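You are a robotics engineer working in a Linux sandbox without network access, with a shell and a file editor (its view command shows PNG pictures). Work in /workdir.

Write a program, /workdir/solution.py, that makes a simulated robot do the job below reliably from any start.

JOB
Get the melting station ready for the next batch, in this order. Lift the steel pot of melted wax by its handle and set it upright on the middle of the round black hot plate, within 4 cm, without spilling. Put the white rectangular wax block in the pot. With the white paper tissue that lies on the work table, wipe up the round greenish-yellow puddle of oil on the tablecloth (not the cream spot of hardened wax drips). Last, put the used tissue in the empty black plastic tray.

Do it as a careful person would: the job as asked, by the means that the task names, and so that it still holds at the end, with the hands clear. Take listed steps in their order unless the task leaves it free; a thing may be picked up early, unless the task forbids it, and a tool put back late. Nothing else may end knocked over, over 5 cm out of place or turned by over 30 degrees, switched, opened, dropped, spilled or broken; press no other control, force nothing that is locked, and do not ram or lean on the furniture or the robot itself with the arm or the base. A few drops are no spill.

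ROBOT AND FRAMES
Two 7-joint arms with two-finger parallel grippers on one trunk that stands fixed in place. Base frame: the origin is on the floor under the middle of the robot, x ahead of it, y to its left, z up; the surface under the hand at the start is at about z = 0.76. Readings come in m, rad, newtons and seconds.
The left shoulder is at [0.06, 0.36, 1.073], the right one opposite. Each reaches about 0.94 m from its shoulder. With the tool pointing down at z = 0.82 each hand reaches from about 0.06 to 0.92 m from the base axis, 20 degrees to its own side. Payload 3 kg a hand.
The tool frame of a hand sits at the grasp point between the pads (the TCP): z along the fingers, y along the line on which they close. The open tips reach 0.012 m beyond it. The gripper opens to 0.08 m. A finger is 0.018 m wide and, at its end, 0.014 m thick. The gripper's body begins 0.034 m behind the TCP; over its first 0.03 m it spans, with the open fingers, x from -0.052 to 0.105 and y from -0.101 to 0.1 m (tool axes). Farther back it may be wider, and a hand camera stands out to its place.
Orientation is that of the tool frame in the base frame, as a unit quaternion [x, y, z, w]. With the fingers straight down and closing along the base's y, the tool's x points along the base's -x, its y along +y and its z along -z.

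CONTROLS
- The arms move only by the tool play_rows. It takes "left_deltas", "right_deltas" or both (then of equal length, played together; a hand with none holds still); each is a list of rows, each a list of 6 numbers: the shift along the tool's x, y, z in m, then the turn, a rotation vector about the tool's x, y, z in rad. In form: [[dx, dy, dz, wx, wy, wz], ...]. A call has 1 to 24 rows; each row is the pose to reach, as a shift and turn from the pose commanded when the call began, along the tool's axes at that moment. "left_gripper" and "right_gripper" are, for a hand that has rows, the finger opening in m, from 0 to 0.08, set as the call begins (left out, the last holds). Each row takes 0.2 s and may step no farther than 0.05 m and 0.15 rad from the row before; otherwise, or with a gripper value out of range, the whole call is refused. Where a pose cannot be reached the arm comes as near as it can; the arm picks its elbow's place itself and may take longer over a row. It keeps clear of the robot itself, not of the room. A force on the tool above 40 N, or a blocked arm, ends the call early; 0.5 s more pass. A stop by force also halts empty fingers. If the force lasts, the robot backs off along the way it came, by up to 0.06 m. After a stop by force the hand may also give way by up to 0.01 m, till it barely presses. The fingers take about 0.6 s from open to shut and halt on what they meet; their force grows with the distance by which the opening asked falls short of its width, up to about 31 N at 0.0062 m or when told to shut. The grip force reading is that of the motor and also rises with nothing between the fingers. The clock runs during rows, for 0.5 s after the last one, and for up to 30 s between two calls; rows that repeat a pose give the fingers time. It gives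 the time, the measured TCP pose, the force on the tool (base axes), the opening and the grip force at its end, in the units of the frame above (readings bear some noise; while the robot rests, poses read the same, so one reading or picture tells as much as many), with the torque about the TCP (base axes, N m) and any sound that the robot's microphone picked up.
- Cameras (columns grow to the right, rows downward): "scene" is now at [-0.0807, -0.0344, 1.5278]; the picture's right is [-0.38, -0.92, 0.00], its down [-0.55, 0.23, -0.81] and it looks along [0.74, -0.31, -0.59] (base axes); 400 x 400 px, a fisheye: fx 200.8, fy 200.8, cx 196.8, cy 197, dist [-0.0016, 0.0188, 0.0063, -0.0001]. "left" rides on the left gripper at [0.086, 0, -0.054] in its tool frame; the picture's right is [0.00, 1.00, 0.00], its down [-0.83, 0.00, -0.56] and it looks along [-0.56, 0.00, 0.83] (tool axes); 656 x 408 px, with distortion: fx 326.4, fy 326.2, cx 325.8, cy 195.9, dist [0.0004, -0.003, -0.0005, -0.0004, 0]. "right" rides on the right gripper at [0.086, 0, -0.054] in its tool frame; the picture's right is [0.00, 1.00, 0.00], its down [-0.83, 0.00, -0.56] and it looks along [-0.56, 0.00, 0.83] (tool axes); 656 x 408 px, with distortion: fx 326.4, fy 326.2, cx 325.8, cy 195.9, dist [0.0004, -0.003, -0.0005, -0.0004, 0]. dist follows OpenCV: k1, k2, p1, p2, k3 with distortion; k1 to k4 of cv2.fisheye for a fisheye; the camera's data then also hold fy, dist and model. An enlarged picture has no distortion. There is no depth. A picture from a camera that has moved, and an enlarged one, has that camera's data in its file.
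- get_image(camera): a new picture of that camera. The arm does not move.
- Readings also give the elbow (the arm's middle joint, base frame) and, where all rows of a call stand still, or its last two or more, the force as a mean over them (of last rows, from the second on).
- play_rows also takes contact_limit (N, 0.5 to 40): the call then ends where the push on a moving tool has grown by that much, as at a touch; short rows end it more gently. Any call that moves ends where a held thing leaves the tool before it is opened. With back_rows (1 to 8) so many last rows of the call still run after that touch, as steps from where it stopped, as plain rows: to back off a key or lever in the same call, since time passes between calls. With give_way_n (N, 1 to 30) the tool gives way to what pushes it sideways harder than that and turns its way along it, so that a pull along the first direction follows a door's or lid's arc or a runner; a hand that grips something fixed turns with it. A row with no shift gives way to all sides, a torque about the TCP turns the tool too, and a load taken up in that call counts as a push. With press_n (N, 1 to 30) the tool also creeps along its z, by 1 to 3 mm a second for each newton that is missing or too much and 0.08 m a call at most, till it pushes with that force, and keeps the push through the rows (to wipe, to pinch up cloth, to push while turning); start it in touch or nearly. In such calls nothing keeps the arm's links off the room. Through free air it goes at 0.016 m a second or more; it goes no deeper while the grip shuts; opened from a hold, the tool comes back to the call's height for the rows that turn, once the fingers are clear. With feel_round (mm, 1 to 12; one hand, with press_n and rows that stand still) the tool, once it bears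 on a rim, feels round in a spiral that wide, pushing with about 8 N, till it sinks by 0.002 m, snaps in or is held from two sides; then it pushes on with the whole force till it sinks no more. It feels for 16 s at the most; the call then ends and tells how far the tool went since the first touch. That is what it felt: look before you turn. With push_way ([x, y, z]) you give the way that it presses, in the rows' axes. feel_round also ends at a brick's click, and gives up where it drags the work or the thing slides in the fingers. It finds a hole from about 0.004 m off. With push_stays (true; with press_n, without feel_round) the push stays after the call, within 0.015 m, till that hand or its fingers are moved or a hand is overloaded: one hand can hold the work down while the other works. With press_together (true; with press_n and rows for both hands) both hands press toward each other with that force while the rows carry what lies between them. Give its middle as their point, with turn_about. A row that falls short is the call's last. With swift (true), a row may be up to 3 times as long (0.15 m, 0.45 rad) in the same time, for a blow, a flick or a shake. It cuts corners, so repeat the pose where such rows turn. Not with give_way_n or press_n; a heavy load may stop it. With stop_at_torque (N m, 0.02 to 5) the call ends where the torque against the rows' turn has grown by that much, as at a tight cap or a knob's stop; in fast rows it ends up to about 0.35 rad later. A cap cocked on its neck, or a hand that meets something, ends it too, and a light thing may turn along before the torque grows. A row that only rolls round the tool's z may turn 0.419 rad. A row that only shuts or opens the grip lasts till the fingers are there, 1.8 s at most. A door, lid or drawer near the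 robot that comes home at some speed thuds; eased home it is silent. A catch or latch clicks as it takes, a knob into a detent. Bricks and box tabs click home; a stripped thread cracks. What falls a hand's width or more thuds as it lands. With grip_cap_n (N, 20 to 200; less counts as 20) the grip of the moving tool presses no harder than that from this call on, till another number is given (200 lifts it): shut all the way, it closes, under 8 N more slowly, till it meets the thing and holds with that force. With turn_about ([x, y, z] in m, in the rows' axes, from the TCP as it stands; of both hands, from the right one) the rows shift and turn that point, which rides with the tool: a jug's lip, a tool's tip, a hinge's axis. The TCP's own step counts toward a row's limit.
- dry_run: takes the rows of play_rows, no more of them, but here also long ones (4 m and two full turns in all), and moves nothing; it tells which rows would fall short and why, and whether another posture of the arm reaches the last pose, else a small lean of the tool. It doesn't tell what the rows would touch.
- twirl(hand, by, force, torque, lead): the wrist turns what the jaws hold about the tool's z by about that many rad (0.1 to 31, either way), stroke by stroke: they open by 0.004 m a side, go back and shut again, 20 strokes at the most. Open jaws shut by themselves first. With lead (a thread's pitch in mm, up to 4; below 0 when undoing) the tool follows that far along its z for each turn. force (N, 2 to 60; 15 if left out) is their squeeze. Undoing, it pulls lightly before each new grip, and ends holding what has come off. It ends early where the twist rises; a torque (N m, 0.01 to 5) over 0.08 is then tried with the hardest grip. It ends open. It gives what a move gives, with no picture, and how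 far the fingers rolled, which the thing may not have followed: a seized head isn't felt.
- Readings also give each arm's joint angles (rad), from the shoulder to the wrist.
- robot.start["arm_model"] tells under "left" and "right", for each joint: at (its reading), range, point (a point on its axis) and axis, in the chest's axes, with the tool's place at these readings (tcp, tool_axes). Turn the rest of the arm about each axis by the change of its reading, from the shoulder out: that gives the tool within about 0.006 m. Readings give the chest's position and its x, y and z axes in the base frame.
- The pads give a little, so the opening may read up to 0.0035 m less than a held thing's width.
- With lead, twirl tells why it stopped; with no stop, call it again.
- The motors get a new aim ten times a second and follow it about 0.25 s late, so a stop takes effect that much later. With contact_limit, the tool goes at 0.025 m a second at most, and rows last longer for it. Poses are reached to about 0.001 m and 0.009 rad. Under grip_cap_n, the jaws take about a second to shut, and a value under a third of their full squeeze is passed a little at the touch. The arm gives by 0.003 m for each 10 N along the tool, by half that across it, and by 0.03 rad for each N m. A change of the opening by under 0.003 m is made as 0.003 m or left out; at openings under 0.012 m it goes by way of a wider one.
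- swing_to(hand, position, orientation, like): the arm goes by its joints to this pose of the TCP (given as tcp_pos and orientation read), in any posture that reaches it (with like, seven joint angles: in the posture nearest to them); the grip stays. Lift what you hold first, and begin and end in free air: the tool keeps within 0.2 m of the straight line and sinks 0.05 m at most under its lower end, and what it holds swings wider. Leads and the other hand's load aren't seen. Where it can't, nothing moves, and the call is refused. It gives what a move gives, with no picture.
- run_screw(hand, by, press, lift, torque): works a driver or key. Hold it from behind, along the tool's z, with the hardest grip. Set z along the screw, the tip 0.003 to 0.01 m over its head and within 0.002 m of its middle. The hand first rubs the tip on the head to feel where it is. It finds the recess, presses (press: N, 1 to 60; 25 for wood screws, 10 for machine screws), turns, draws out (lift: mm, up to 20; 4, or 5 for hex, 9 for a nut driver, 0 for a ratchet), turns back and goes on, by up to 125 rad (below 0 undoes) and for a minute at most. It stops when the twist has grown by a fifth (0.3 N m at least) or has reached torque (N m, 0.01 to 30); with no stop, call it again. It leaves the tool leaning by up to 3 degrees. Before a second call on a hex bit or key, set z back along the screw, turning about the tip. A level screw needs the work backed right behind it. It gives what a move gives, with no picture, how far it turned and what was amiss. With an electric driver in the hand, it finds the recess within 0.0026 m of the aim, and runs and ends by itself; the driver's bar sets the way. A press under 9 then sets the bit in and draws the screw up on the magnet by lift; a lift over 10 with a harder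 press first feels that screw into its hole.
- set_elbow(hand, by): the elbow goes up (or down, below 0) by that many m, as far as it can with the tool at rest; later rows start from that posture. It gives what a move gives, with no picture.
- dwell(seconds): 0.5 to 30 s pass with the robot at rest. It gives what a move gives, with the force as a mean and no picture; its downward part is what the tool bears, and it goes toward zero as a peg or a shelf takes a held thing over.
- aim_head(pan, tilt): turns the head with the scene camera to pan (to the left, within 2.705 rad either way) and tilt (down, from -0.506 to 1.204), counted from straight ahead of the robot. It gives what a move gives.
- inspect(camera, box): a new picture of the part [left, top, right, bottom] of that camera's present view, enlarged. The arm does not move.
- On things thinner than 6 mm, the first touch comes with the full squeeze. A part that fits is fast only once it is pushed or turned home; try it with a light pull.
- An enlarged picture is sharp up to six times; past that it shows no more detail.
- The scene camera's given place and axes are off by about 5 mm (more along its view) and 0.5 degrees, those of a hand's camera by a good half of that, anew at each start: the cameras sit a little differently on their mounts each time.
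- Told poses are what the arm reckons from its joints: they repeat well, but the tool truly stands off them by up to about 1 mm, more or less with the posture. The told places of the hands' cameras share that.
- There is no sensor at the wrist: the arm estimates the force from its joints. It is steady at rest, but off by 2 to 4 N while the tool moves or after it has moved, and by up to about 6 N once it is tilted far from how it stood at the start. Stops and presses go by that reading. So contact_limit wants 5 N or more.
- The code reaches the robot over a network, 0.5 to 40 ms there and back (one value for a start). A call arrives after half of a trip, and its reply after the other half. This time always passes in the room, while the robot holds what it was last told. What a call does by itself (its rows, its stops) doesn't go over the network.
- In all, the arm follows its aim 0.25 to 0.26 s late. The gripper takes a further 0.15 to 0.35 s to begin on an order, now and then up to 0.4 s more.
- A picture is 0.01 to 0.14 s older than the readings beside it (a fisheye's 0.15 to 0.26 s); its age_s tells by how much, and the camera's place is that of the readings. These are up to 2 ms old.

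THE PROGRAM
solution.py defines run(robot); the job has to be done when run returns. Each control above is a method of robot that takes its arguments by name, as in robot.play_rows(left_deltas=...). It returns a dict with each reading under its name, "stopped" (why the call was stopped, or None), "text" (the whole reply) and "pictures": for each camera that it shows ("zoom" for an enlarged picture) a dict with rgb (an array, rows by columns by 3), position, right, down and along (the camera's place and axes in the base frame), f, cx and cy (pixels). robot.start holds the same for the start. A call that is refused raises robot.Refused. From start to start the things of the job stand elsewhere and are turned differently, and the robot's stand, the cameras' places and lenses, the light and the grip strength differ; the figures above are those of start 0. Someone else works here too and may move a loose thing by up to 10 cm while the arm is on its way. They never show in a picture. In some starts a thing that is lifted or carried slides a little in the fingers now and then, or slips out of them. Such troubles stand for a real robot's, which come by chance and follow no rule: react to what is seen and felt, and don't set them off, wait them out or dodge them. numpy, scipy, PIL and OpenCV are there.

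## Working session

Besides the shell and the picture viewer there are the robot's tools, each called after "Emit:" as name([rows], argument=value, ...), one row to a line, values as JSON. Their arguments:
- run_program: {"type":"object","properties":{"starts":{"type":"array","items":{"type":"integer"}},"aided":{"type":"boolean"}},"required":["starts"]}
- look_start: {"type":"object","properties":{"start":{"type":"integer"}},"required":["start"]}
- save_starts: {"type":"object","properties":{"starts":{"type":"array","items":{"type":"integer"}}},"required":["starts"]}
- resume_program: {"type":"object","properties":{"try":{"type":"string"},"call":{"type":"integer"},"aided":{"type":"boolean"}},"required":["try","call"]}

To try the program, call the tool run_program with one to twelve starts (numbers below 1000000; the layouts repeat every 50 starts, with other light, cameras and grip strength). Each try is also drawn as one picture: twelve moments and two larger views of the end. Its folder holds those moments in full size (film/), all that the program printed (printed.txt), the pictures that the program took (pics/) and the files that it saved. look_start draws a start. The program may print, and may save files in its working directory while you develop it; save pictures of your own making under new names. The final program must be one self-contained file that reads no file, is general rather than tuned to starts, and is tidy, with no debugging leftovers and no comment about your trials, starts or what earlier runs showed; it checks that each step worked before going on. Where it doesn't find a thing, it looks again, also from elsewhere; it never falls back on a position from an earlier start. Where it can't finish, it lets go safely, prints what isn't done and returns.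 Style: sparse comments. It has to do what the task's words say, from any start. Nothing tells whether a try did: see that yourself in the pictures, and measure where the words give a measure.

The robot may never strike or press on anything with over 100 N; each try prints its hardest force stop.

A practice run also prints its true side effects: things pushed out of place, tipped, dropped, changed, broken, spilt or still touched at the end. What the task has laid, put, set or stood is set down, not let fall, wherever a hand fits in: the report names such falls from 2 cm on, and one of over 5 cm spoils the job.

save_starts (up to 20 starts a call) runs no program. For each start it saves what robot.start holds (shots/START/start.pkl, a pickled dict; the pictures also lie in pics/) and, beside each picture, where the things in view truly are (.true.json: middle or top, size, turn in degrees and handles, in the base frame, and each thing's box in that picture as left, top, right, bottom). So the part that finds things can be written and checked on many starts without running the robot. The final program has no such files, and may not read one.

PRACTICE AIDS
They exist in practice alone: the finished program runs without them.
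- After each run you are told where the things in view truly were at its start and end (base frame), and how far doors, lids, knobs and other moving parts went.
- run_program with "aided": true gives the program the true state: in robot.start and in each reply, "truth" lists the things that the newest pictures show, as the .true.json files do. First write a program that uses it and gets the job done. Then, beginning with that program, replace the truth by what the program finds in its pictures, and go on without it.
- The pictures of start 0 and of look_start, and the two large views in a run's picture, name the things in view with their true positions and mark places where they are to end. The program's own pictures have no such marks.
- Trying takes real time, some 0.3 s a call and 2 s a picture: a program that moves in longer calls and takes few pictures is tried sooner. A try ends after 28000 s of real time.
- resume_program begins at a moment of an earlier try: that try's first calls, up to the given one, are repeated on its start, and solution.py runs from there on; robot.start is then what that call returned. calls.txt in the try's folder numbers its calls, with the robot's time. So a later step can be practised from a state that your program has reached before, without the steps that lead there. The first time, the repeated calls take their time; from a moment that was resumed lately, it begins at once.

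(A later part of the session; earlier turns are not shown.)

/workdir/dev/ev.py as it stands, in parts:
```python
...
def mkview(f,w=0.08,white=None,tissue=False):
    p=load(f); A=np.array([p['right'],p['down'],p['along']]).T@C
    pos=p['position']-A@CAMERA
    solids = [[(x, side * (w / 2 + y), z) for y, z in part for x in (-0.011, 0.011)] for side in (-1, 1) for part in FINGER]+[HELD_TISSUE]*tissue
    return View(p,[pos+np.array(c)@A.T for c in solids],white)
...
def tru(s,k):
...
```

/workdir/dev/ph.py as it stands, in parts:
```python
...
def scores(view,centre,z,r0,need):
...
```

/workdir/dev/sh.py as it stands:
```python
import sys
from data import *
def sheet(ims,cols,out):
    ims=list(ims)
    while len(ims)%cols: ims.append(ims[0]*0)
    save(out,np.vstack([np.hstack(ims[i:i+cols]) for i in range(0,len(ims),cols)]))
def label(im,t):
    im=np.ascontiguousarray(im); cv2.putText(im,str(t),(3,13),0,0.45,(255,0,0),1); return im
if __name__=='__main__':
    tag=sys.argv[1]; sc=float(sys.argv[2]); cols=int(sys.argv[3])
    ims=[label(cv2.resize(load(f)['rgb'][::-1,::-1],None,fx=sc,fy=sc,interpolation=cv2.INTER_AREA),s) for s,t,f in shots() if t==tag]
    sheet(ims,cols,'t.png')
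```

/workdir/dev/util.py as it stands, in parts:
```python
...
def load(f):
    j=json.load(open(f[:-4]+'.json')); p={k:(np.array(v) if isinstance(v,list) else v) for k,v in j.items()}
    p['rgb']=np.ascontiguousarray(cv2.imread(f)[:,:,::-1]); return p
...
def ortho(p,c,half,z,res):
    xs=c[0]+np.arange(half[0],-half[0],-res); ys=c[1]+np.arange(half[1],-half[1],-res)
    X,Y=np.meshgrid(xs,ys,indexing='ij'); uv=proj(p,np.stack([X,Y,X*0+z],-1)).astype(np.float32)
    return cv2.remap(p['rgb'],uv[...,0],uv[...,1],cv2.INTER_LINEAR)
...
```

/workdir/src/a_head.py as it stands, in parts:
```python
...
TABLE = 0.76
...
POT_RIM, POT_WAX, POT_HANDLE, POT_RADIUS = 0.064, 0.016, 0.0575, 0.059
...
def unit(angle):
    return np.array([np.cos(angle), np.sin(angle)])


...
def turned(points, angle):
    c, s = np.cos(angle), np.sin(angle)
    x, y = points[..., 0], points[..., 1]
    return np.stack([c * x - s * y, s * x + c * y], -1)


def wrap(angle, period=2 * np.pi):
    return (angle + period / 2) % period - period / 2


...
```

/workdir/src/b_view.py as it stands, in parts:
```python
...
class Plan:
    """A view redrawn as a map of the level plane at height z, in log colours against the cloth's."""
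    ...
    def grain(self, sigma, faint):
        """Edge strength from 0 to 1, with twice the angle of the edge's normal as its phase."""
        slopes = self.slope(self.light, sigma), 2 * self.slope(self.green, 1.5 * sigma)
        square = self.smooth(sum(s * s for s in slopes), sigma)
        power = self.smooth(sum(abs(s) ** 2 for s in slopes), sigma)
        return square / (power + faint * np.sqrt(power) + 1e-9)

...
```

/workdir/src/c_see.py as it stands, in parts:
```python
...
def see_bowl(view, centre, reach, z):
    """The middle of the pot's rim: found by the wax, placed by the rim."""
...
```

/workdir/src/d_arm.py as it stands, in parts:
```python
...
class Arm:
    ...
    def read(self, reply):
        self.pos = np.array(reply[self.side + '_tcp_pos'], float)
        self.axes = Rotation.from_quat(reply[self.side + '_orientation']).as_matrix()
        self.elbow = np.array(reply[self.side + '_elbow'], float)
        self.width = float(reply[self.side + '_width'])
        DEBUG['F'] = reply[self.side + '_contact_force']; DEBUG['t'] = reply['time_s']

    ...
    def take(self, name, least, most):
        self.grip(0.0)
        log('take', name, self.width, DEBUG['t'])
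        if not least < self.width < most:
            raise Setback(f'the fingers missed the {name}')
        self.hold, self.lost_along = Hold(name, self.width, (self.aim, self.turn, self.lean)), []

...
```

```bash
cd /workdir/dev; cat > ph2.py <<'E'
from ev import *
ims=[]
for r,n in (('031_start202',11),('025_start126',11),('025_start125',11),('031_start177',8),('033_start33',8),('033_start33',11)):
    s=int(r.split('start')[1]); xy=tru(s,'pot')[0] if s!=33 else np.array([0.457,0.1425])
    fs=[f for f in sorted(glob.glob(f'/workdir/runs/{r}/pics/*left.png')) if '/000_' not in f]
    f=fs[3] if n==11 else fs[2]
    im=ortho(load(f),xy,(0.19,0.19),TABLE+POT_HANDLE,0.0009); ims.append(label(im,f'{s}:{n}'))
sheet(ims,3,'t.png')
E
python ph2.py; python - <<'E'
import sys; sys.path.insert(0,'/workdir/dev')
import os; os.chdir('/workdir/dev')
src=open('ph.py').read().split('res=[]')[0]; exec(src)
for r,k in (('031_start202',3),('025_start126',3),('025_start125',3),('031_start177',2),('030_start165',2),('030_start175',3)):
    s=int(r.split('start')[1]); xy,a,_=tru(s,'pot'); fs=[f for f in sorted(glob.glob(f'/workdir/runs/{r}/pics/*left.png')) if '/000_' not in f]
    o=scores(mkview(fs[k],0.08,mkview(fs[0]).white),xy,TABLE+POT_RIM,0,0); angles,sc,n=o[1]; sc=np.where(abs(wrap(angles-a))>0.25,sc,0); print(s,angles[sc.argmax()].round(2),sc.max().round(2),n[sc.argmax()].round(2))
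E
```

```text
202 -1.61 1.79 1.0
126 -1.64 1.49 1.0
125 -1.77 1.36 1.0
177 -1.51 2.21 0.73
165 -1.52 2.25 0.81
175 -1.77 1.34 1.0
```

View /workdir/dev/t.png

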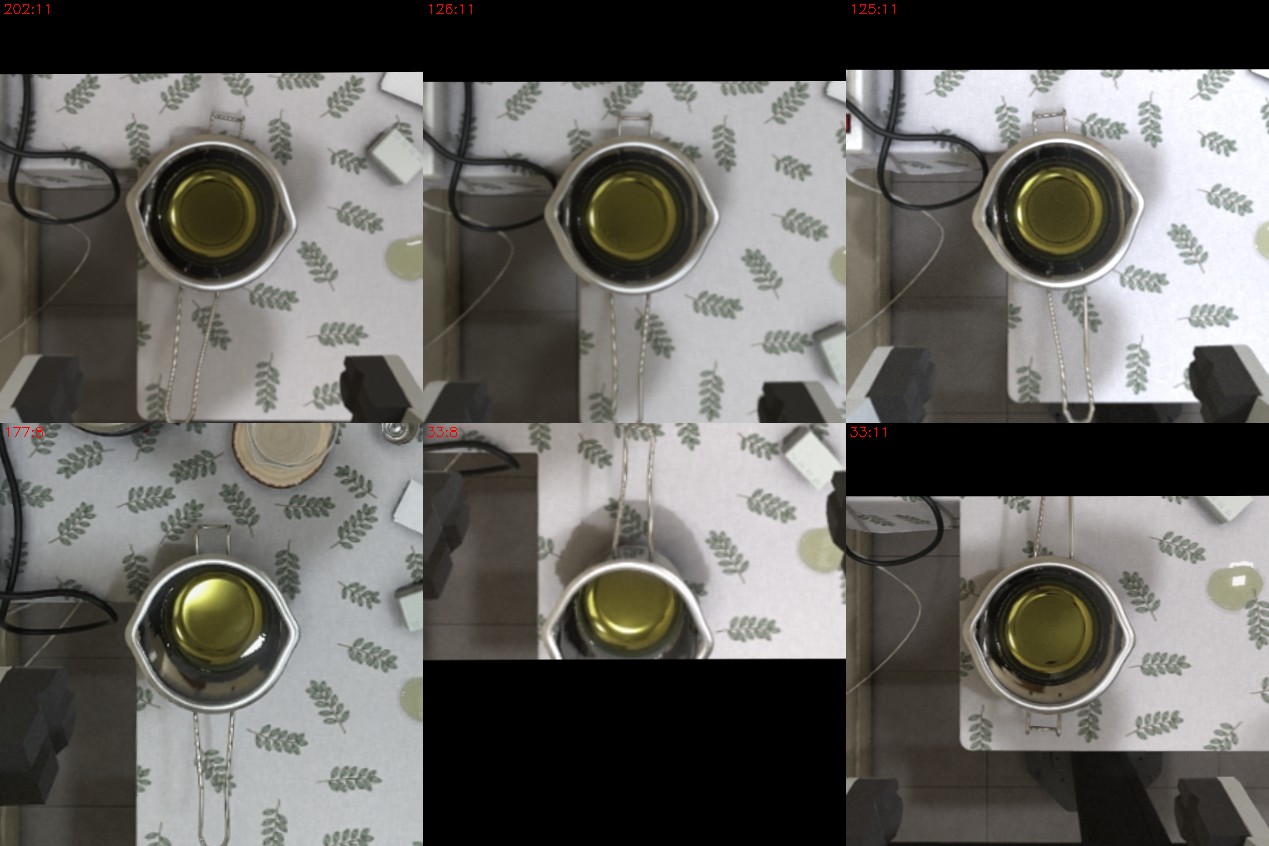

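```bash
cd /workdir/dev; cat > ph3.py <<'E'
from ev import *
import pickle
def spouts(view,centre,z):
    bowl=see_bowl(view,centre,0.12,z)
    if bowl is None: return None
    high=Plan(view,bowl.xy,0.09,z,0.001); g=high.grain(0.0007,0.1)
    angles=np.arange(-np.pi/2,np.pi/2,0.03); out=[]
    for flank in (0.42,0.47,0.52):
        normals=np.pi/2+np.array([-flank,flank,np.pi-flank,np.pi+flank]); sgn=np.array([1,-1,1,-1])
        t=np.linspace(0.4,0.9,8)*np.tan(flank)
        pts=np.array([[r*(unit(n)+k*tt*unit(n+np.pi/2)) for tt in t for r in (POT_RADIUS,POT_RADIUS+0.008)] for n,k in zip(normals,sgn)])
        e=(high.take(g,bowl.xy+turned(pts,angles[:,None,None]))*np.exp(-2j*(angles[:,None,None]+normals[:,None]))).real.mean((1,2))
        out.append(e)
    return angles,out
res=[]
for r in sorted(glob.glob('/workdir/runs/0[23]*_start*')):
    if int(os.path.basename(r)[:3]) not in (25,26,30,31,33): continue
    s=int(r.split('start')[1]); fs=[f for f in sorted(glob.glob(r+'/pics/*left.png')) if '/000_' not in f]
    if len(fs)<5 or (s==171 and '030' in r): continue
    if s%50<30: xy,a,_=tru(s,'pot')
    elif s==33: xy,a=np.array([0.457,0.1425]),np.radians(176)
    else: continue
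    white=mkview(fs[0]).white
    for tag,f in zip(('wide','close','hover'),fs[2:5]):
        if s==33 and tag=='hover': continue
        o=spouts(mkview(f,0.07 if tag=='hover' else 0.08,white),xy,TABLE+POT_RIM)
        if o is None: continue
        angles,es=o; d=wrap(angles-a,np.pi); row=[]
        for e in es: row+=[d[e.argmax()],e.max(),e[abs(d)>0.5].max()]
        res.append((tag,s,*row))
np.set_printoptions(precision=2,suppress=True,linewidth=150)
for tag in ('wide','close','hover'):
    A=np.array([r[1:] for r in res if r[0]==tag])
    print(tag,len(A),'\n med',np.median(A,0)[1:],'\n min',A.min(0)[1:],'\n max',A.max(0)[1:],'\n margin',[(A[:,2+3*k]-A[:,3+3*k]).min().round(2) for k in range(3)],'bad',[(abs(A[:,1+3*k])>0.25).sum() for k in range(3)])
E
time python ph3.py
```

```text
wide 39 
 med [0.08 0.5  0.48 0.02 0.49 0.42 0.02 0.49 0.37] 
 min [-1.06  0.43  0.29 -0.87  0.39  0.28 -1.48  0.36  0.23] 
 max [1.31 0.57 0.54 1.4  0.58 0.47 0.11 0.58 0.42] 
 margin [np.float64(0.0), np.float64(0.0), np.float64(0.0)] bad [np.int64(20), np.int64(3), np.int64(2)]
close 39 
 med [-0.01  0.48  0.42 -0.04  0.44  0.37 -0.12  0.38  0.32] 
 min [-0.07  0.39  0.34 -0.16  0.36  0.31 -0.16  0.34  0.27] 
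 max [1.31 0.51 0.47 1.46 0.49 0.43 0.14 0.47 0.38] 
 margin [np.float64(0.0), np.float64(0.0), np.float64(0.02)] bad [np.int64(1), np.int64(1), np.int64(0)]
hover 38 
 med [-0.07  0.35  0.3  -0.06  0.37  0.26 -0.04  0.37  0.22] 
 min [-0.31  0.32  0.23 -0.07  0.3   0.2  -0.13  0.27  0.18] 
 max [0.14 0.45 0.34 0.14 0.5  0.3  0.14 0.47 0.25] 
 margin [np.float64(0.01), np.float64(0.04), np.float64(0.06)] bad [np.int64(4), np.int64(0), np.int64(0)]
real	0m9.725s
user	0m9.242s
sys	0m0.672s
```

```bash
cd /workdir/dev; python - <<'E'
s=open('ph3.py').read()
a=s.index("    for flank in"); b=s.index("    return angles,out")
s=s[:a]+'''    for sig,faint,rs in ((0.0007,0.1,np.linspace(0.058,0.068,6)),(0.001,0.03,np.linspace(0.058,0.068,6)),(0.001,0.03,np.linspace(0.055,0.069,8))):
        g=high.grain(sig,faint)
        off=np.linspace(-0.36,0.36,18); th=np.concatenate([off+np.pi/2,off-np.pi/2]); off=np.tile(off,2)
        pts=(rs[:,None]/np.cos(0.5-abs(off)))[...,None]*unit(th).T
        tilt=(high.take(g,bowl.xy+turned(pts,angles[:,None,None]))*np.exp(-2j*(angles[:,None,None]+th))).imag
        out.append((tilt*np.sign(off)).mean((1,2)))
'''+s[b:]
s=s.replace("(A[:,2+3*k]-A[:,3+3*k]).min().round(2)","float((A[:,2+3*k]-A[:,3+3*k]).min().round(2))").replace("(abs(A[:,1+3*k])>0.25).sum()","int((abs(A[:,1+3*k])>0.25).sum())")
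open('ph4.py','w').write(s)
E
python ph4.py
```

```text
wide 39 
 med [-0.01  0.19  0.02 -0.    0.28  0.03  0.01  0.24  0.03] 
 min [-0.04  0.13  0.01 -0.04  0.19  0.02 -0.03  0.17  0.01] 
 max [0.05 0.23 0.03 0.05 0.33 0.05 0.05 0.28 0.05] 
 margin [0.11, 0.15, 0.13] bad [0, 0, 0]
close 39 
 med [-0.01  0.15  0.02 -0.01  0.22  0.03 -0.01  0.18  0.03] 
 min [-0.07  0.11  0.01 -0.05  0.18  0.02 -0.06  0.12  0.02] 
 max [0.05 0.17 0.03 0.05 0.24 0.06 0.05 0.19 0.05] 
 margin [0.09, 0.15, 0.08] bad [0, 0, 0]
hover 38 
 med [-0.01  0.12  0.01 -0.01  0.19  0.02 -0.01  0.14  0.02] 
 min [-0.04  0.07  0.01 -0.04  0.1   0.01 -0.07  0.1   0.01] 
 max [0.17 0.17 0.02 0.14 0.25 0.04 0.14 0.2  0.04] 
 margin [0.05, 0.07, 0.07] bad [0, 0, 0]
```

```bash
cd /workdir; wc -l src/*.py; cat src/c_see.py
```

```text
   73 src/a_head.py
  112 src/b_view.py
  242 src/c_see.py
  195 src/d_arm.py
  374 src/e_job.py
  996 total
def outline(length, width):
    """Points along the two long and the two short sides of a rectangle."""
    t = np.linspace(-0.42, 0.42, 15)
    return np.array([np.c_[t * length, t * 0 + k * width / 2] for k in (-1, 1)] +
                    [np.c_[t * 0 + k * length / 2, t * width] for k in (-1, 1)])


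def fit_rectangle(view, centre, reach, size, fill, sure):
    """The top of a box of this size on the table: the clearest outline that is filled as fill(plan) asks."""
    length, width, height = size
    sides, phases = outline(length, width), np.array([-1, -1, 1, 1])
    inside = patch(length - 0.012, width - 0.012, 0.004)
    sigma = max(0.001, width / 40)

    plan = Plan(view, centre, reach + 0.6 * length, TABLE + height, max(0.002, width / 25))
    grain, filled = plan.grain(sigma + 0.0005, 0.012), fill(plan) * plan.seen
    found = []
    for angle in np.arange(0, np.pi, np.pi / 36):
        across = (grain * np.exp(-2j * angle)).real
        edges = np.array([plan.sweep(across * k, turned(side, angle)) for side, k in zip(sides, phases)])
        score = (2 * edges.mean(0) + edges.min(0)) / 3 * plan.sweep(filled, turned(inside, angle))
        found.append((*plan.best(score, centre, reach), angle))
    score, xy, angle = max(found, key=lambda f: f[0])
    DEBUG[f'w{width}'] = score / sure
    if score < LIKELY * sure:
        return None

    plan = Plan(view, xy, length, TABLE + height, 0.001)
    grain = plan.grain(sigma, 0.08)

    def clarity(places, angles):
        edges = plan.take(grain, places + turned(sides.reshape(-1, 2), angles))
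        return ((edges * np.exp(-2j * angles)).real * np.repeat(phases, sides.shape[1])).mean(1)

    return Spot(*polish(clarity, xy, angle, 0.003, 0.06), score / sure, size)


def plain(plan):
    return ramp(abs(plan.slope(plan.light, 0.001)), 0.05, 0.02)


def see_block(view, centre, reach, z):
    def fill(plan):
        green = plan.smooth(plan.green, 0.002)
        return (plain(plan) * ramp(green, 0.008, 0.022) * ramp(green, 0.075, 0.055) * ramp(plan.light, -1.2, -0.9)
                * ramp(plan.warm + 0.35 * np.minimum(plan.light, 0), 0.14, 0.08))
    return (fit_rectangle(view, centre, reach, BLOCK, fill, 0.45)
            or fit_rectangle(view, centre, reach, BLOCK_ON_SIDE, fill, 0.5))


def see_tissue(view, centre, reach, z):
    def fill(plan):
        return plain(plan) * ramp(abs(plan.smooth(plan.green, 0.002)), 0.04, 0.02) * ramp(plan.light, -0.9, -0.6)
    return fit_rectangle(view, centre, reach, TISSUE, fill, 0.42)


def see_tray(view, centre, reach, z):
    return fit_rectangle(view, centre, reach, TRAY, lambda plan: ramp(plan.light, -0.3, -0.6), 0.5)


def fit_dark_disc(plan, centre, reach, radius, fill, faint, sure):
    """Where a circle of this radius best runs from dark inside to bright outside."""
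    slope = plan.slope(plan.light, 1.2 * plan.cell)
    slope /= abs(slope) + faint
    outward = ring(1.0)
    rises = (ndimage.shift(slope.real * x + slope.imag * y, -np.round(np.array([x, y]) * radius / plan.cell), order=0)
             for x, y in outward)
    score, xy = plan.best(fill * sum(rises) / len(outward), centre, reach)
    DEBUG['disc'] = score / sure

    def rim(places, angles):
        return (plan.take(slope, places + radius * outward) * (outward @ [1, -1j])).real.mean(1)

    return Spot(*polish(rim, xy, 0.0, 0.002, 0.0), score / sure) if score > LIKELY * sure else None


def see_plate(view, centre, reach, z):
    plan = Plan(view, centre, reach + 0.06, z, 0.0015)
    black = ramp(plan.light, -0.4, -0.7) * ramp(abs(plan.smooth(plan.warm, 0.003)), 0.4, 0.25) * plan.seen
    fill = plan.sweep(black, patch(0.055, 0.055, 0.004))
    return fit_dark_disc(plan, centre, reach, PLATE_RADIUS, fill, faint=0.025, sure=0.62)


def see_bowl(view, centre, reach, z):
    """The middle of the pot's rim: found by the wax, placed by the rim."""
    plan = Plan(view, centre, reach + 0.05, z - POT_RIM + POT_WAX, 0.002)
    wax = (plan.smooth(plan.warm, 0.002) > 0.45) & (plan.smooth(plan.green, 0.002) > 0.06) & plan.seen
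    share, xy = plan.best(plan.smooth(wax.astype(float), 0.025), centre, reach)
    DEBUG['wax'] = share
    if share < 0.25:
        return None
    return fit_dark_disc(Plan(view, xy, 0.11, z, 0.001), xy, 0.035, POT_RADIUS, 1.0, faint=0.08, sure=0.26)


def see_pot(view, centre, reach, z):
    """The bowl's middle, and the heading that points away from the wire handle."""
    bowl = see_bowl(view, centre, reach, z)
    if bowl is None:
        return None
    low, high = Plan(view, bowl.xy, 0.19, z - POT_RIM + POT_HANDLE, 0.001), Plan(view, bowl.xy, 0.09, z, 0.001)
    wire_grain, rim_grain, seen = low.grain(0.0007, 0.025), high.grain(0.0007, 0.1), low.seen.astype(float)
    back = np.linspace(0.073, 0.17, 36)
    spread = np.interp(back, [0.07, 0.14], [0.0158, 0.0115])
    wires = np.array([np.c_[-back, k * spread + edge] for k in (-1, 1) for edge in (-0.0017, 0.0017, -0.007, 0.007)])
    round_part = np.concatenate([np.linspace(-1, 1, 20), np.pi + np.linspace(-1, 1, 20)])
    rims = np.concatenate([r * unit(round_part).T for r in (POT_RADIUS, POT_RADIUS + 0.008)])

    def handle(places, angles):
        points = places[:, None] + turned(wires, angles[:, None])
        edges = -(low.take(wire_grain, points) * np.exp(-2j * angles[:, None])).real
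        edges = edges.sum(-1) / np.maximum(low.take(seen, points).sum(-1), 14)
        each = edges.reshape(-1, 2, 4) @ [0.5, 0.5, -0.25, -0.25]  # a wire's two edges, and none beside it
        return (each.mean(1) + each.min(1)) / 2

    def whole(places, angles):
        edges = high.take(rim_grain, places + turned(rims, angles)) * np.exp(-2j * (angles + np.tile(round_part, 2)))
        return handle(places, angles) + edges.real.mean(1)

    angles, aside = lattice(np.arange(-1.25, 1.25, 0.012), np.arange(-0.0075, 0.008, 0.0015)).reshape(-1, 2).T
    places = bowl.xy + aside[:, None] * unit(angles + np.pi / 2).T
    scores = handle(places[:, None], angles[:, None]) / 0.22
    best = scores.argmax()
    DEBUG['second'] = scores[abs(wrap(angles - angles[best])) > 0.15].max()
    if scores[best] < LIKELY:
        return Spot(bowl.xy, 0.0, scores[best])
    return Spot(*polish(whole, places[best], angles[best], 0.003, 0.03), scores[best])


def hot_plate_stayed(before, after, plate):
    """Whether two views from one place show the same on the near side of the hot plate's body."""
    toward = np.arctan2(*(before.eye[:2] - plate)[::-1])
    arc = plate + 0.07 * unit(toward + np.linspace(-1.2, 1.2, 90)).T
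    wall = np.stack([at(arc, z) for z in np.linspace(TABLE, PLATE_TOP - 0.02, 40)], 1)
    details = []
    for view in (before, after):
        light = np.log(view.rgb.mean(-1) + 20)
        detail = ndimage.gaussian_filter(light, 1.2) - ndimage.gaussian_filter(light, 5)
        details.append(cv2.remap(detail, view.pixels(wall).astype(np.float32), None, cv2.INTER_LINEAR).ravel())
    log('stayed', np.corrcoef(*details)[0, 1])
    return not np.corrcoef(*details)[0, 1] < 0.33


def block_lies_in(view, bowl):
    plan = Plan(view, bowl, 0.05, PLATE_TOP + 0.022, 0.001)
    pale = plan.seen & (plan.light > -0.9) & (plan.warm < 0.4) & (np.linalg.norm(plan.xy - bowl, axis=-1) < 0.045)
    DEBUG['pale'] = ndimage.binary_opening(pale, iterations=4).sum()
    return ndimage.binary_opening(pale, iterations=4).sum() > 400


def blobs(mask):
    """Each connected part of the mask, as an index."""
    labels, _ = ndimage.label(mask)
    return [tuple(index + side.start for index, side in zip(np.nonzero(labels[box] == i), box))
            for i, box in enumerate(ndimage.find_objects(labels), 1)]


def tints(plan):
    """How much greener and yellower than the cloth around it each point is, in light or shade."""
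    fields = plan.green, plan.warm + 0.28 * plan.light
    cloth = plan.seen & (plan.light > -1.0)
    return [plan.smooth(field, 0.0012) - (np.median(field[cloth]) if cloth.any() else 0) for field in fields]


def see_puddle(view, centre, reach, z):
    """A round yellow-green patch that darkens the cloth; wax drips are as light as the cloth and less green."""
    plan = Plan(view, centre, reach + 0.06, z, 0.001)
    green, yellow = tints(plan)
    cloth = plan.seen & (plan.light > -1.0) & (abs(yellow) < 0.05) & (abs(green) < 0.02)
    oil = plan.seen & (plan.light > -1.2) & (yellow > 0.015) & (plan.warm < 0.55) & (green > 0.028) & (green < 0.11)
    for blob in sorted(blobs(ndimage.binary_opening(oil, iterations=4)), key=lambda b: -len(b[0])):
        xy, area = plan.xy[blob].mean(0), len(blob[0]) * plan.cell ** 2
        distance = np.linalg.norm(plan.xy - xy, axis=-1)
        radius = distance[blob].max()
        if not (0.0007 < area < 0.012 and area > 1.2 * radius ** 2 and gap(xy, centre) < reach):
            continue
        around = (distance > radius + 0.005) & (distance < radius + 0.02)
        score = cloth[around].mean() / 0.45
        DEBUG.setdefault('p', []).append((area * 1e4, area / radius ** 2, score, np.median(plan.light[blob]) - np.median(plan.light[around & cloth]) if score > 0.1 else 0, np.median(green[blob]) / np.median(yellow[blob])))
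        if (score > LIKELY and np.median(green[blob]) > 0.2 * np.median(yellow[blob])
                and np.median(plan.light[blob]) < np.median(plan.light[around & cloth]) - 0.06):
            return Spot(xy, 0.0, score)
    return None


def oily_points(plan, centre, reach):
    """Where even a thin film of oil shows."""
    green, yellow = tints(plan)
    oil = plan.seen & (plan.light > -1.2) & (yellow > 0.012) & (plan.warm < 0.55) & (green > 0.012) & (green < 0.11)
    oil &= np.linalg.norm(plan.xy - centre, axis=-1) < reach
    films = [blob for blob in blobs(ndimage.binary_opening(oil))
             if len(blob[0]) >= 12 and np.median(yellow[blob]) > 0.025 and np.median(green[blob]) > 0.015]
    DEBUG['films'] = [(len(b[0]), *plan.xy[b].mean(0), np.median(yellow[b]), np.median(green[b])) for b in films]
    return np.concatenate([np.empty((0, 2)), *(plan.xy[blob] for blob in films)])


def creases(plan):
    """Crisp dark lines without colour; the cloth's print is green, and shadows are soft."""
    green, yellow = tints(plan)
    coloured = ndimage.binary_opening((green > 0.024) | ((yellow > 0.13) & (plan.light > -0.6)))
    depth = plan.smooth(plan.light, 0.003) - plan.smooth(plan.light, 0.0009)
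    return (depth > 0.026) & ~ndimage.binary_dilation(coloured | ~plan.seen, iterations=4)


def see_wad(view, centre, reach, z, earlier):
    """Crumpled paper: a cluster of creases amid the cloth, where the earlier views show none."""
    plan, *before = (Plan(v, centre, reach + 0.06, z, 0.001) for v in (view, *earlier))
    old = np.array([creases(p) for p in before])
    clutter = plan.smooth(old.sum(0) / np.maximum(sum(p.seen for p in before), 1), 0.008) > 0.1
    new = creases(plan) & ~ndimage.binary_dilation(old.any(0), iterations=3)
    new &= ~ndimage.binary_dilation(clutter, iterations=12)
    found = []
    for blob in blobs(ndimage.binary_dilation(new, iterations=6)):
        points = plan.xy[blob][new[blob]]
        if len(points) < 130 * LIKELY or gap(points.mean(0), centre) > reach:
            continue
        xy, (spreads, axes) = points.mean(0), np.linalg.eigh(np.cov(points.T))
        width, length = np.sqrt(10 * spreads)
        around = plan.seen & (abs(np.linalg.norm(plan.xy - xy, axis=-1) - length / 2 - 0.015) < 0.008)
        DEBUG.setdefault('size', []).append((len(points), length, width, (plan.light[around] > -1.0).mean()))
        if length < 0.13 and width > 0.008 and (plan.light[around] > -1.0).sum() > 0.75 * around.sum():
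            found.append(Spot(xy, float(np.arctan2(*axes[::-1, 1])), len(points) / 130, (length, width)))
    return max(found, key=lambda spot: spot.score / (0.05 + gap(spot.xy, centre)), default=None)


def tray_is_there(view, tray):
    """Whether the sides of the tray that are in view are still darker inside than outside."""
    plan = Plan(view, tray.xy, 0.14, TABLE + TRAY[2], 0.002)
    inner, outer = (tray.xy + turned(outline(TRAY[0] + more, TRAY[1] + more), tray.angle) for more in (-0.016, 0.036))
    steps, seen = plan.take(plan.light, outer) - plan.take(plan.light, inner), plan.take(plan.seen * 1.0, outer) > 0.5
    steps = [np.median(step[ok]) for step, ok in zip(steps, seen) if ok.sum() > 3]
    log('tray there', steps)
    return min(steps, default=0) > 0.4


def tissue_lies_in(view, tray):
    """Whether the tray's floor shows crisp edges; its sheen is smooth."""
    plan = Plan(view, tray.xy, 0.1, TABLE + 0.008, 0.001)
    slope = plan.take(plan.slope(plan.light, 0.0008), tray.xy + turned(patch(0.16, 0.056, 0.001), tray.angle))
    DEBUG['wad'] = (abs((slope * np.exp(-1j * tray.angle)).real) > 0.07).sum()
    return (abs((slope * np.exp(-1j * tray.angle)).real) > 0.07).sum() > 50
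```

```bash
cd /workdir; cat src/a_head.py src/b_view.py src/d_arm.py
```

```text
"""Pot onto the hot plate, wax block into the pot, oil wiped up, tissue into the tray."""
from collections import namedtuple
from contextlib import suppress
from copy import deepcopy
from itertools import product

import cv2
import numpy as np
from scipy import ndimage
from scipy.spatial.transform import Rotation

TABLE = 0.76
CRUISE = TABLE + 0.19
UP = np.array([0.0, 0.0, 1.0])
PARK = {'left': (0.5, 0.32, 1.12), 'right': (0.48, -0.55, 1.12)}
LOOKOUTS = {'left': [(0.78, 0.12), (0.47, -0.05), (0.62, -0.2), (0.4, -0.22), (0.5, 0.2), (0.88, 0.2)],
            'right': [(0.6, -0.2), (0.5, -0.4), (0.72, -0.05), (0.4, -0.28), (0.7, -0.42), (0.45, 0.0)]}

UPPER_ARM, FOREARM, WRIST_OFFSET, FLANGE = 0.3266, 0.3928, 0.088, 0.207

# The hand, in its tool frame.
DOWN = np.diag([-1.0, 1.0, -1.0])
CAMERA, CAMERA_SLANT = np.array([0.086, 0.0, -0.054]), 0.595
TIPS = 0.012
FINGER = [[(-0.002, 0.014), (0.016, 0.014), (0.016, -0.008), (-0.002, -0.008)],
          [(0.003, -0.008), (0.016, 0.002), (0.046, -0.036), (0.022, -0.036)]]
HELD_TISSUE = [(x, y, z) for x in (-0.03, 0.03) for y in (-0.055, 0.055) for z in (0.0, 0.04)]

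# The things: length, width and height; the pot's heights count from its foot.
PLATE_TOP, PLATE_RADIUS = TABLE + 0.072, 0.045
POT_RIM, POT_WAX, POT_HANDLE, POT_RADIUS = 0.064, 0.016, 0.0575, 0.059
BLOCK, BLOCK_ON_SIDE = (0.050, 0.036, 0.018), (0.050, 0.018, 0.036)
TISSUE = (0.094, 0.043, 0.007)
TRAY = (0.200, 0.085, 0.024)

# Held at this distance from its middle and with this lean, the pot stays level: the handle's end bears on the hand.
POT_GRIP, POT_LEAN, POT_HEADING = 0.105, 0.62, 0.2

Spot = namedtuple('Spot', 'xy angle score size', defaults=[0.0, 1.0, None])  # a score of 1 or more is sure
LIKELY = 0.78


def unit(angle):
    return np.array([np.cos(angle), np.sin(angle)])


def at(xy, z):
    xy = np.asarray(xy, float)
    return np.concatenate([xy, np.broadcast_to(z, xy.shape[:-1])[..., None]], -1)


def turned(points, angle):
    c, s = np.cos(angle), np.sin(angle)
    x, y = points[..., 0], points[..., 1]
    return np.stack([c * x - s * y, s * x + c * y], -1)


def wrap(angle, period=2 * np.pi):
    return (angle + period / 2) % period - period / 2


def gap(a, b):
    return float(np.linalg.norm(np.asarray(a) - np.asarray(b)))


def ramp(value, zero, one):
    return np.clip((value - zero) / (one - zero), 0, 1)


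def lattice(*axes):
    return np.stack(np.meshgrid(*axes, indexing='ij'), -1)


class View:
    """A hand camera's picture, less what the given solids (each a list of corners) hide."""

    def __init__(self, picture, solids, white=None):
        self.rgb = np.asarray(picture['rgb'], np.float32)
        self.eye = np.array(picture['position'], float)
        self.axes = np.array([picture[k] for k in ('right', 'down', 'along')], float)
        self.focal = np.array([picture['f'], picture.get('fy', picture['f'])])
        self.middle = np.array([picture['cx'], picture['cy']])
        self.dist = picture.get('dist', [0.0] * 5)
        self.clear = np.ones(self.rgb.shape[:2], np.uint8)
        for corners in solids:
            self.hide(corners)
        self.white = self.cloth_colour() if white is None else white

    def hide(self, corners):
        cv2.fillConvexPoly(self.clear, cv2.convexHull(self.pixels(corners).astype(np.int32)), 0)

    def without(self, box, margin):
        """A copy in which this box on the table is hidden too."""
        view = deepcopy(self)
        half = np.array(box.size[:2]) / 2 + margin
        corners = box.xy + turned(lattice([-1, 1], [-1, 1]).reshape(4, 2) * half, box.angle)
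        view.hide(np.concatenate([at(corners, TABLE), at(corners, TABLE + box.size[2])]))
        return view

    def cloth_colour(self):
        colours = cv2.GaussianBlur(self.rgb, (0, 0), 1.5)[self.clear > 0]
        unclipped = colours[colours.max(1) < 250]
        level = unclipped.mean(1)
        return np.median(unclipped[level >= np.percentile(level, 75)], 0)

    def pixels(self, points):
        local = (points - self.eye) @ self.axes.T
        ab = local[..., :2] / np.maximum(local[..., 2:], 1e-3)
        a, b = ab[..., 0], ab[..., 1]
        k1, k2, p1, p2, k3 = self.dist
        r2 = np.minimum(a * a + b * b, 2.0)
        bent = ab * (1 + r2 * (k1 + r2 * (k2 + r2 * k3)))[..., None]
        skew = np.stack([2 * p1 * a * b + p2 * (r2 + 2 * a * a), p1 * (r2 + 2 * b * b) + 2 * p2 * a * b], -1)
        return self.middle + self.focal * (bent + skew * (r2 < 2.0)[..., None])


class Plan:
    """A view redrawn as a map of the level plane at height z, in log colours against the cloth's."""

    def __init__(self, view, centre, half, z, cell):
        n = int(np.ceil(half / cell))
        steps = np.arange(-n, n + 1) * cell
        self.cell, self.xy = cell, np.asarray(centre) + lattice(steps, steps)
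        uv = view.pixels(at(self.xy, z)).astype(np.float32)
        blur = max(0.3, 0.4 * cell * view.focal[0] / (view.eye[2] - z))
        rgb = cv2.remap(cv2.GaussianBlur(view.rgb, (0, 0), blur), uv, None, cv2.INTER_LINEAR,
                        borderMode=cv2.BORDER_REPLICATE)
        self.seen = cv2.remap(view.clear, uv, None, cv2.INTER_NEAREST) > 0
        red, green, blue = np.moveaxis(np.log((rgb + 6) / (view.white + 6)), -1, 0)
        self.light = (red + green + blue) / 3
        self.warm = red - blue
        self.green = green - (red + blue) / 2 - 0.25 * self.warm  # shadows leave this unchanged

    def smooth(self, field, sigma):
        return ndimage.gaussian_filter(field, sigma / self.cell)

    def slope(self, field, sigma):
        """The gradient per millimetre, as x + iy."""
        dx, dy = np.gradient(self.smooth(field, sigma), self.cell * 1000)
        return (dx + 1j * dy) * ndimage.binary_erosion(self.seen, iterations=2)

    def grain(self, sigma, faint):
        """Edge strength from 0 to 1, with twice the angle of the edge's normal as its phase."""
        slopes = self.slope(self.light, sigma), 2 * self.slope(self.green, 1.5 * sigma)
        square = self.smooth(sum(s * s for s in slopes), sigma)
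        power = self.smooth(sum(abs(s) ** 2 for s in slopes), sigma)
        return square / (power + faint * np.sqrt(power) + 1e-9)

    def take(self, field, xy):
        index = np.moveaxis((xy - self.xy[0, 0]) / self.cell, -1, 0)
        return ndimage.map_coordinates(field, index, order=1)

    def sweep(self, field, points):
        """The field's mean over the points, for every place of their origin."""
        index = np.round(points.reshape(-1, 2) / self.cell).astype(int)
        n = abs(index).max()
        kernel = np.zeros((2 * n + 1, 2 * n + 1), np.float32)
        np.add.at(kernel, tuple((index + n).T), 1 / len(index))
        return cv2.filter2D(field.astype(np.float32), -1, kernel, borderType=cv2.BORDER_CONSTANT)

    def best(self, score, centre, reach):
        score = np.where(np.linalg.norm(self.xy - centre, axis=-1) <= reach, score, -1)
        index = np.unravel_index(score.argmax(), score.shape)
        return float(score[index]), self.xy[index]


def polish(score, xy, angle, shift, turn):
    """Climbs to the best of score(xy, angle) on ever finer grids."""
    moves = lattice(*[np.linspace(-1, 1, 5)] * 3).reshape(-1, 3)
    for scale in (1, 0.5, 0.25, 0.1):
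        places = xy + moves[:, None, :2] * shift * scale
        angles = angle + moves[:, 2:] * turn * scale
        scores = score(places, angles)
        xy, angle = places[scores.argmax(), 0], angles[scores.argmax(), 0]
    return xy, float(angle)


def ring(radius, count=60):
    return radius * unit(np.arange(count) * 2 * np.pi / count).T


def patch(length, width, step):
    return lattice(*[np.linspace(-s / 2, s / 2, max(2, int(s / step))) for s in (length, width)]).reshape(-1, 2)


class Setback(Exception):
    """This attempt has failed; another may work."""


class Bump(Setback):
    """The hand was stopped on its way down."""


class Unfinished(Exception):
    """The job cannot go on."""


Hold = namedtuple('Hold', 'name width origin')


def attitude(turn, lean):
    """Fingers down, turned about the vertical; a lean above 0 raises the camera's side of the hand."""
    return Rotation.from_euler('ZY', [turn, lean]).as_matrix() @ DOWN


class Arm:
    def __init__(self, robot, side):
        self.robot, self.side = robot, side
        self.shoulder = np.add(robot.start['chest position'], robot.start['arm_model'][side]['point'][0])
        self.outward = -np.pi if side == 'left' else np.pi  # the turn that puts the camera on the far side
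        self.partner = self.white = self.hold = None
        self.parked, self.lost_along = False, []
        self.read(robot.start)
        self.settle(0.0)

    def read(self, reply):
        self.pos = np.array(reply[self.side + '_tcp_pos'], float)
        self.axes = Rotation.from_quat(reply[self.side + '_orientation']).as_matrix()
        self.elbow = np.array(reply[self.side + '_elbow'], float)
        self.width = float(reply[self.side + '_width'])
        DEBUG['F'] = reply[self.side + '_contact_force']; DEBUG['t'] = reply['time_s']

    def settle(self, near_turn):
        """Takes the measured pose for the commanded one."""
        self.aim, self.aim_axes = self.pos, self.axes
        self.turn = near_turn + wrap(np.arctan2(-self.axes[0, 1], self.axes[1, 1]) - near_turn)
        self.lean = np.arctan2(self.axes[2, 0], -self.axes[2, 2])

    def play(self, poses, opening=None, may_end=False, **options):
        """Goes through (position, turn, lean) poses. To end early is a setback, unless it may."""
        self.parked = False
        if opening is not None:
            options[self.side + '_gripper'] = float(opening)
        for first in range(0, len(poses), 24):
            part, began, back = poses[first:first + 24], self.aim, self.aim_axes.T
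            rows = [[*back @ (p - self.aim), *Rotation.from_matrix(back @ attitude(turn, lean)).as_rotvec()]
                    for p, turn, lean in part]
            reply = self.robot.play_rows(**{self.side + '_deltas': np.array(rows).tolist()}, **options)
            self.read(reply)
            self.aim, self.turn, self.lean = part[-1]
            self.aim_axes = attitude(self.turn, self.lean)
            ended = reply['stopped'] or ('out of reach' if gap(self.pos, self.aim) > 0.01 else '')
            if ended:
                log('  ended', self.side, DEBUG['t'], self.pos, self.aim, ended[:130], [l[:200] for l in reply['text'].splitlines() if 'short' in l])
                self.settle(part[len(part) // 2][1])
            if self.hold and ('left the tool' in ended or self.width < 0.3 * self.hold.width):
                name, self.hold = self.hold.name, None
                self.lost_along = np.linspace(self.pos[:2], began[:2], 1 + round(gap(self.pos[:2], began[:2]) / 0.08))
                raise Setback(f'the {name} slipped out')
            if ended and not may_end:
                raise Setback(f'the {self.side} arm did not get there ({ended})')
            if ended:
                break

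    def move(self, position, turn=None, lean=None, step=0.045, ease=False, **options):
        start = np.array([*self.aim, self.turn, self.lean])
        end = np.array([*position, self.turn if turn is None else turn, self.lean if lean is None else lean])
        rows = max(gap(start[:3], end[:3]) / step, gap(start[3:], end[3:]) / (3 * step), 1)
        share = np.linspace(0, 1, int(np.ceil(rows * (1.6 if ease else 1))) + 1)[1:]
        if ease:
            share = (1 - np.cos(np.pi * share)) / 2
        self.play([(p[:3], p[3], p[4]) for p in start + share[:, None] * (end - start)], **options)

    def lower(self, z, limit, leeway=0.01, step=0.01):
        """Goes down to z or to a touch, and tells whether that was near z. A first touch may be the reading's error."""
        for _ in range(2):
            self.move(at(self.aim[:2], z), step=step, may_end=True, contact_limit=limit)
            if self.pos[2] - z < leeway:
                return True
        return False

    def rise(self, z=CRUISE, **options):
        if self.aim[2] < z - 0.002:
            self.move(at(self.aim[:2], z), **options)

    def grip(self, opening):
        self.play([(self.aim, self.turn, self.lean)] * 4, opening, may_end=True)

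    def take(self, name, least, most):
        self.grip(0.0)
        log('take', name, self.width, DEBUG['t'])
        if not least < self.width < most:
            raise Setback(f'the fingers missed the {name}')
        self.hold, self.lost_along = Hold(name, self.width, (self.aim, self.turn, self.lean)), []

    def let_go(self, play=0.025):
        self.hold = None
        self.grip(min(self.width + play, 0.08))
        self.move(self.aim + 0.05 * UP, step=0.02, may_end=True)
        self.move(at(self.aim[:2], max(self.aim[2], CRUISE)), opening=0.08, may_end=True)

    def put_back(self):
        """Sets what is held down where it came from, or else where it is, and lifts the open hand clear."""
        if self.hold:
            position, turn, lean = self.hold.origin
            with suppress(Setback):
                self.travel(position + 0.03 * UP, turn, lean, step=0.015, ease=True)
            with suppress(Setback):
                if self.hold:
                    self.lower(position[2], 8)
        self.let_go()

    def travel(self, position, turn, lean, alone=True, **options):
        """Up, across above everything on the table, and down."""
        if alone:
            self.partner.park()
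        if self.hold:
            options.setdefault('step', 0.035)
        self.rise(**options)
        self.move(at(position[:2], max(position[2], CRUISE)), turn, lean, **options)
        self.lift_elbow()
        if position[2] < CRUISE:
            self.move(position, **options)

    def lift_elbow(self):
        """Keeps the elbow from straying sideways, toward the wall or the trunk."""
        wrist = (self.pos - 0.2 * self.axes[:, 2] - self.shoulder)[:2]
        if abs(turned(self.elbow[:2] - self.shoulder[:2], -np.arctan2(wrist[1], wrist[0]))[1]) > 0.09:
            log('  elbow', self.side, self.elbow)
            self.read(self.robot.set_elbow(hand=self.side, by=0.3))

    def park(self):
        if not self.parked:
            self.travel(np.array(PARK[self.side]), 0.85 * self.outward, 0.0, alone=False, may_end=True)
            self.parked = True

    def holds_tissue(self):
        return self.hold is not None and self.hold.name == 'tissue'

    def view(self):
        solids = [[(x, side * (self.width / 2 + y), z) for y, z in part for x in (-0.011, 0.011)]
                  for side in (-1, 1) for part in FINGER] + [HELD_TISSUE] * self.holds_tissue()
        picture = self.robot.get_image(camera=self.side)['pictures'][self.side]
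        return View(picture, [self.pos + np.array(corners) @ self.axes.T for corners in solids], self.white)

    def look(self, xy, z, height, turn=None, lean=None, alone=True):
        """Views the point from this height above it, in the part of the picture that the hand leaves free."""
        slant = CAMERA_SLANT - (0.32 if self.holds_tissue() else 0.13)
        turn = self.outward if turn is None else turn
        if lean is None:
            lean = np.interp(gap(xy, self.shoulder[:2]), [0.3, 0.5], [0.0, slant])
        axes = attitude(turn, lean)
        sight = axes @ [-np.sin(slant), 0, np.cos(slant)]
        self.travel(at(xy, z) + sight * height / sight[2] - axes @ CAMERA, turn, lean, alone, may_end=True)
        return self.view()

    def survey(self, xy, turn=None):
        """A wide view of the table, which also tells how this camera renders the cloth."""
        self.white = None
        view = self.look(xy, TABLE, 0.46, turn)
        self.white = view.white
        return view

    def turns(self, angle):
        """The turns within the wrist's range that put the tool's x along this line, the most outward first."""
        turns = [t for t in wrap(angle, np.pi) + np.pi * np.arange(-2, 3) if abs(t - 0.5 * self.outward) < 2.1]
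        return sorted(turns, key=lambda t: abs(t - self.outward))

    def reaches(self, position, turn, lean):
        """Whether the arm is long enough for this pose, and neither elbow nor wrist need fold too far."""
        tool = attitude(turn, lean)[:, 2]
        flange = position - FLANGE * tool - self.shoulder
        along, aside = flange @ tool, np.linalg.norm(np.cross(flange, tool)) - WRIST_OFFSET
        span = np.hypot(along, aside)
        if not 0.235 < span < UPPER_ARM + FOREARM - 0.006:
            return False
        at_wrist = np.arccos((span ** 2 + FOREARM ** 2 - UPPER_ARM ** 2) / (2 * span * FOREARM))
        return np.arctan2(aside, along) - at_wrist > -0.32

    def lean_to_reach(self, position, turn, wish=0.0):
        """The lean nearest to the wished one with which the arm gets there, or None."""
        leans = wish + np.array(sorted(np.arange(-16, 17) * 0.02, key=abs))
        return next((float(lean) for lean in leans if self.reaches(position, turn, lean)), None)

    def stances(self, position, angle):
        """The (turn, lean) pairs that reach the position with the tool's x along this line, upright ones first."""
        pairs = [(turn, self.lean_to_reach(position, turn)) for turn in self.turns(angle)]
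        return sorted([pair for pair in pairs if pair[1] is not None], key=lambda pair: abs(pair[1]))
```

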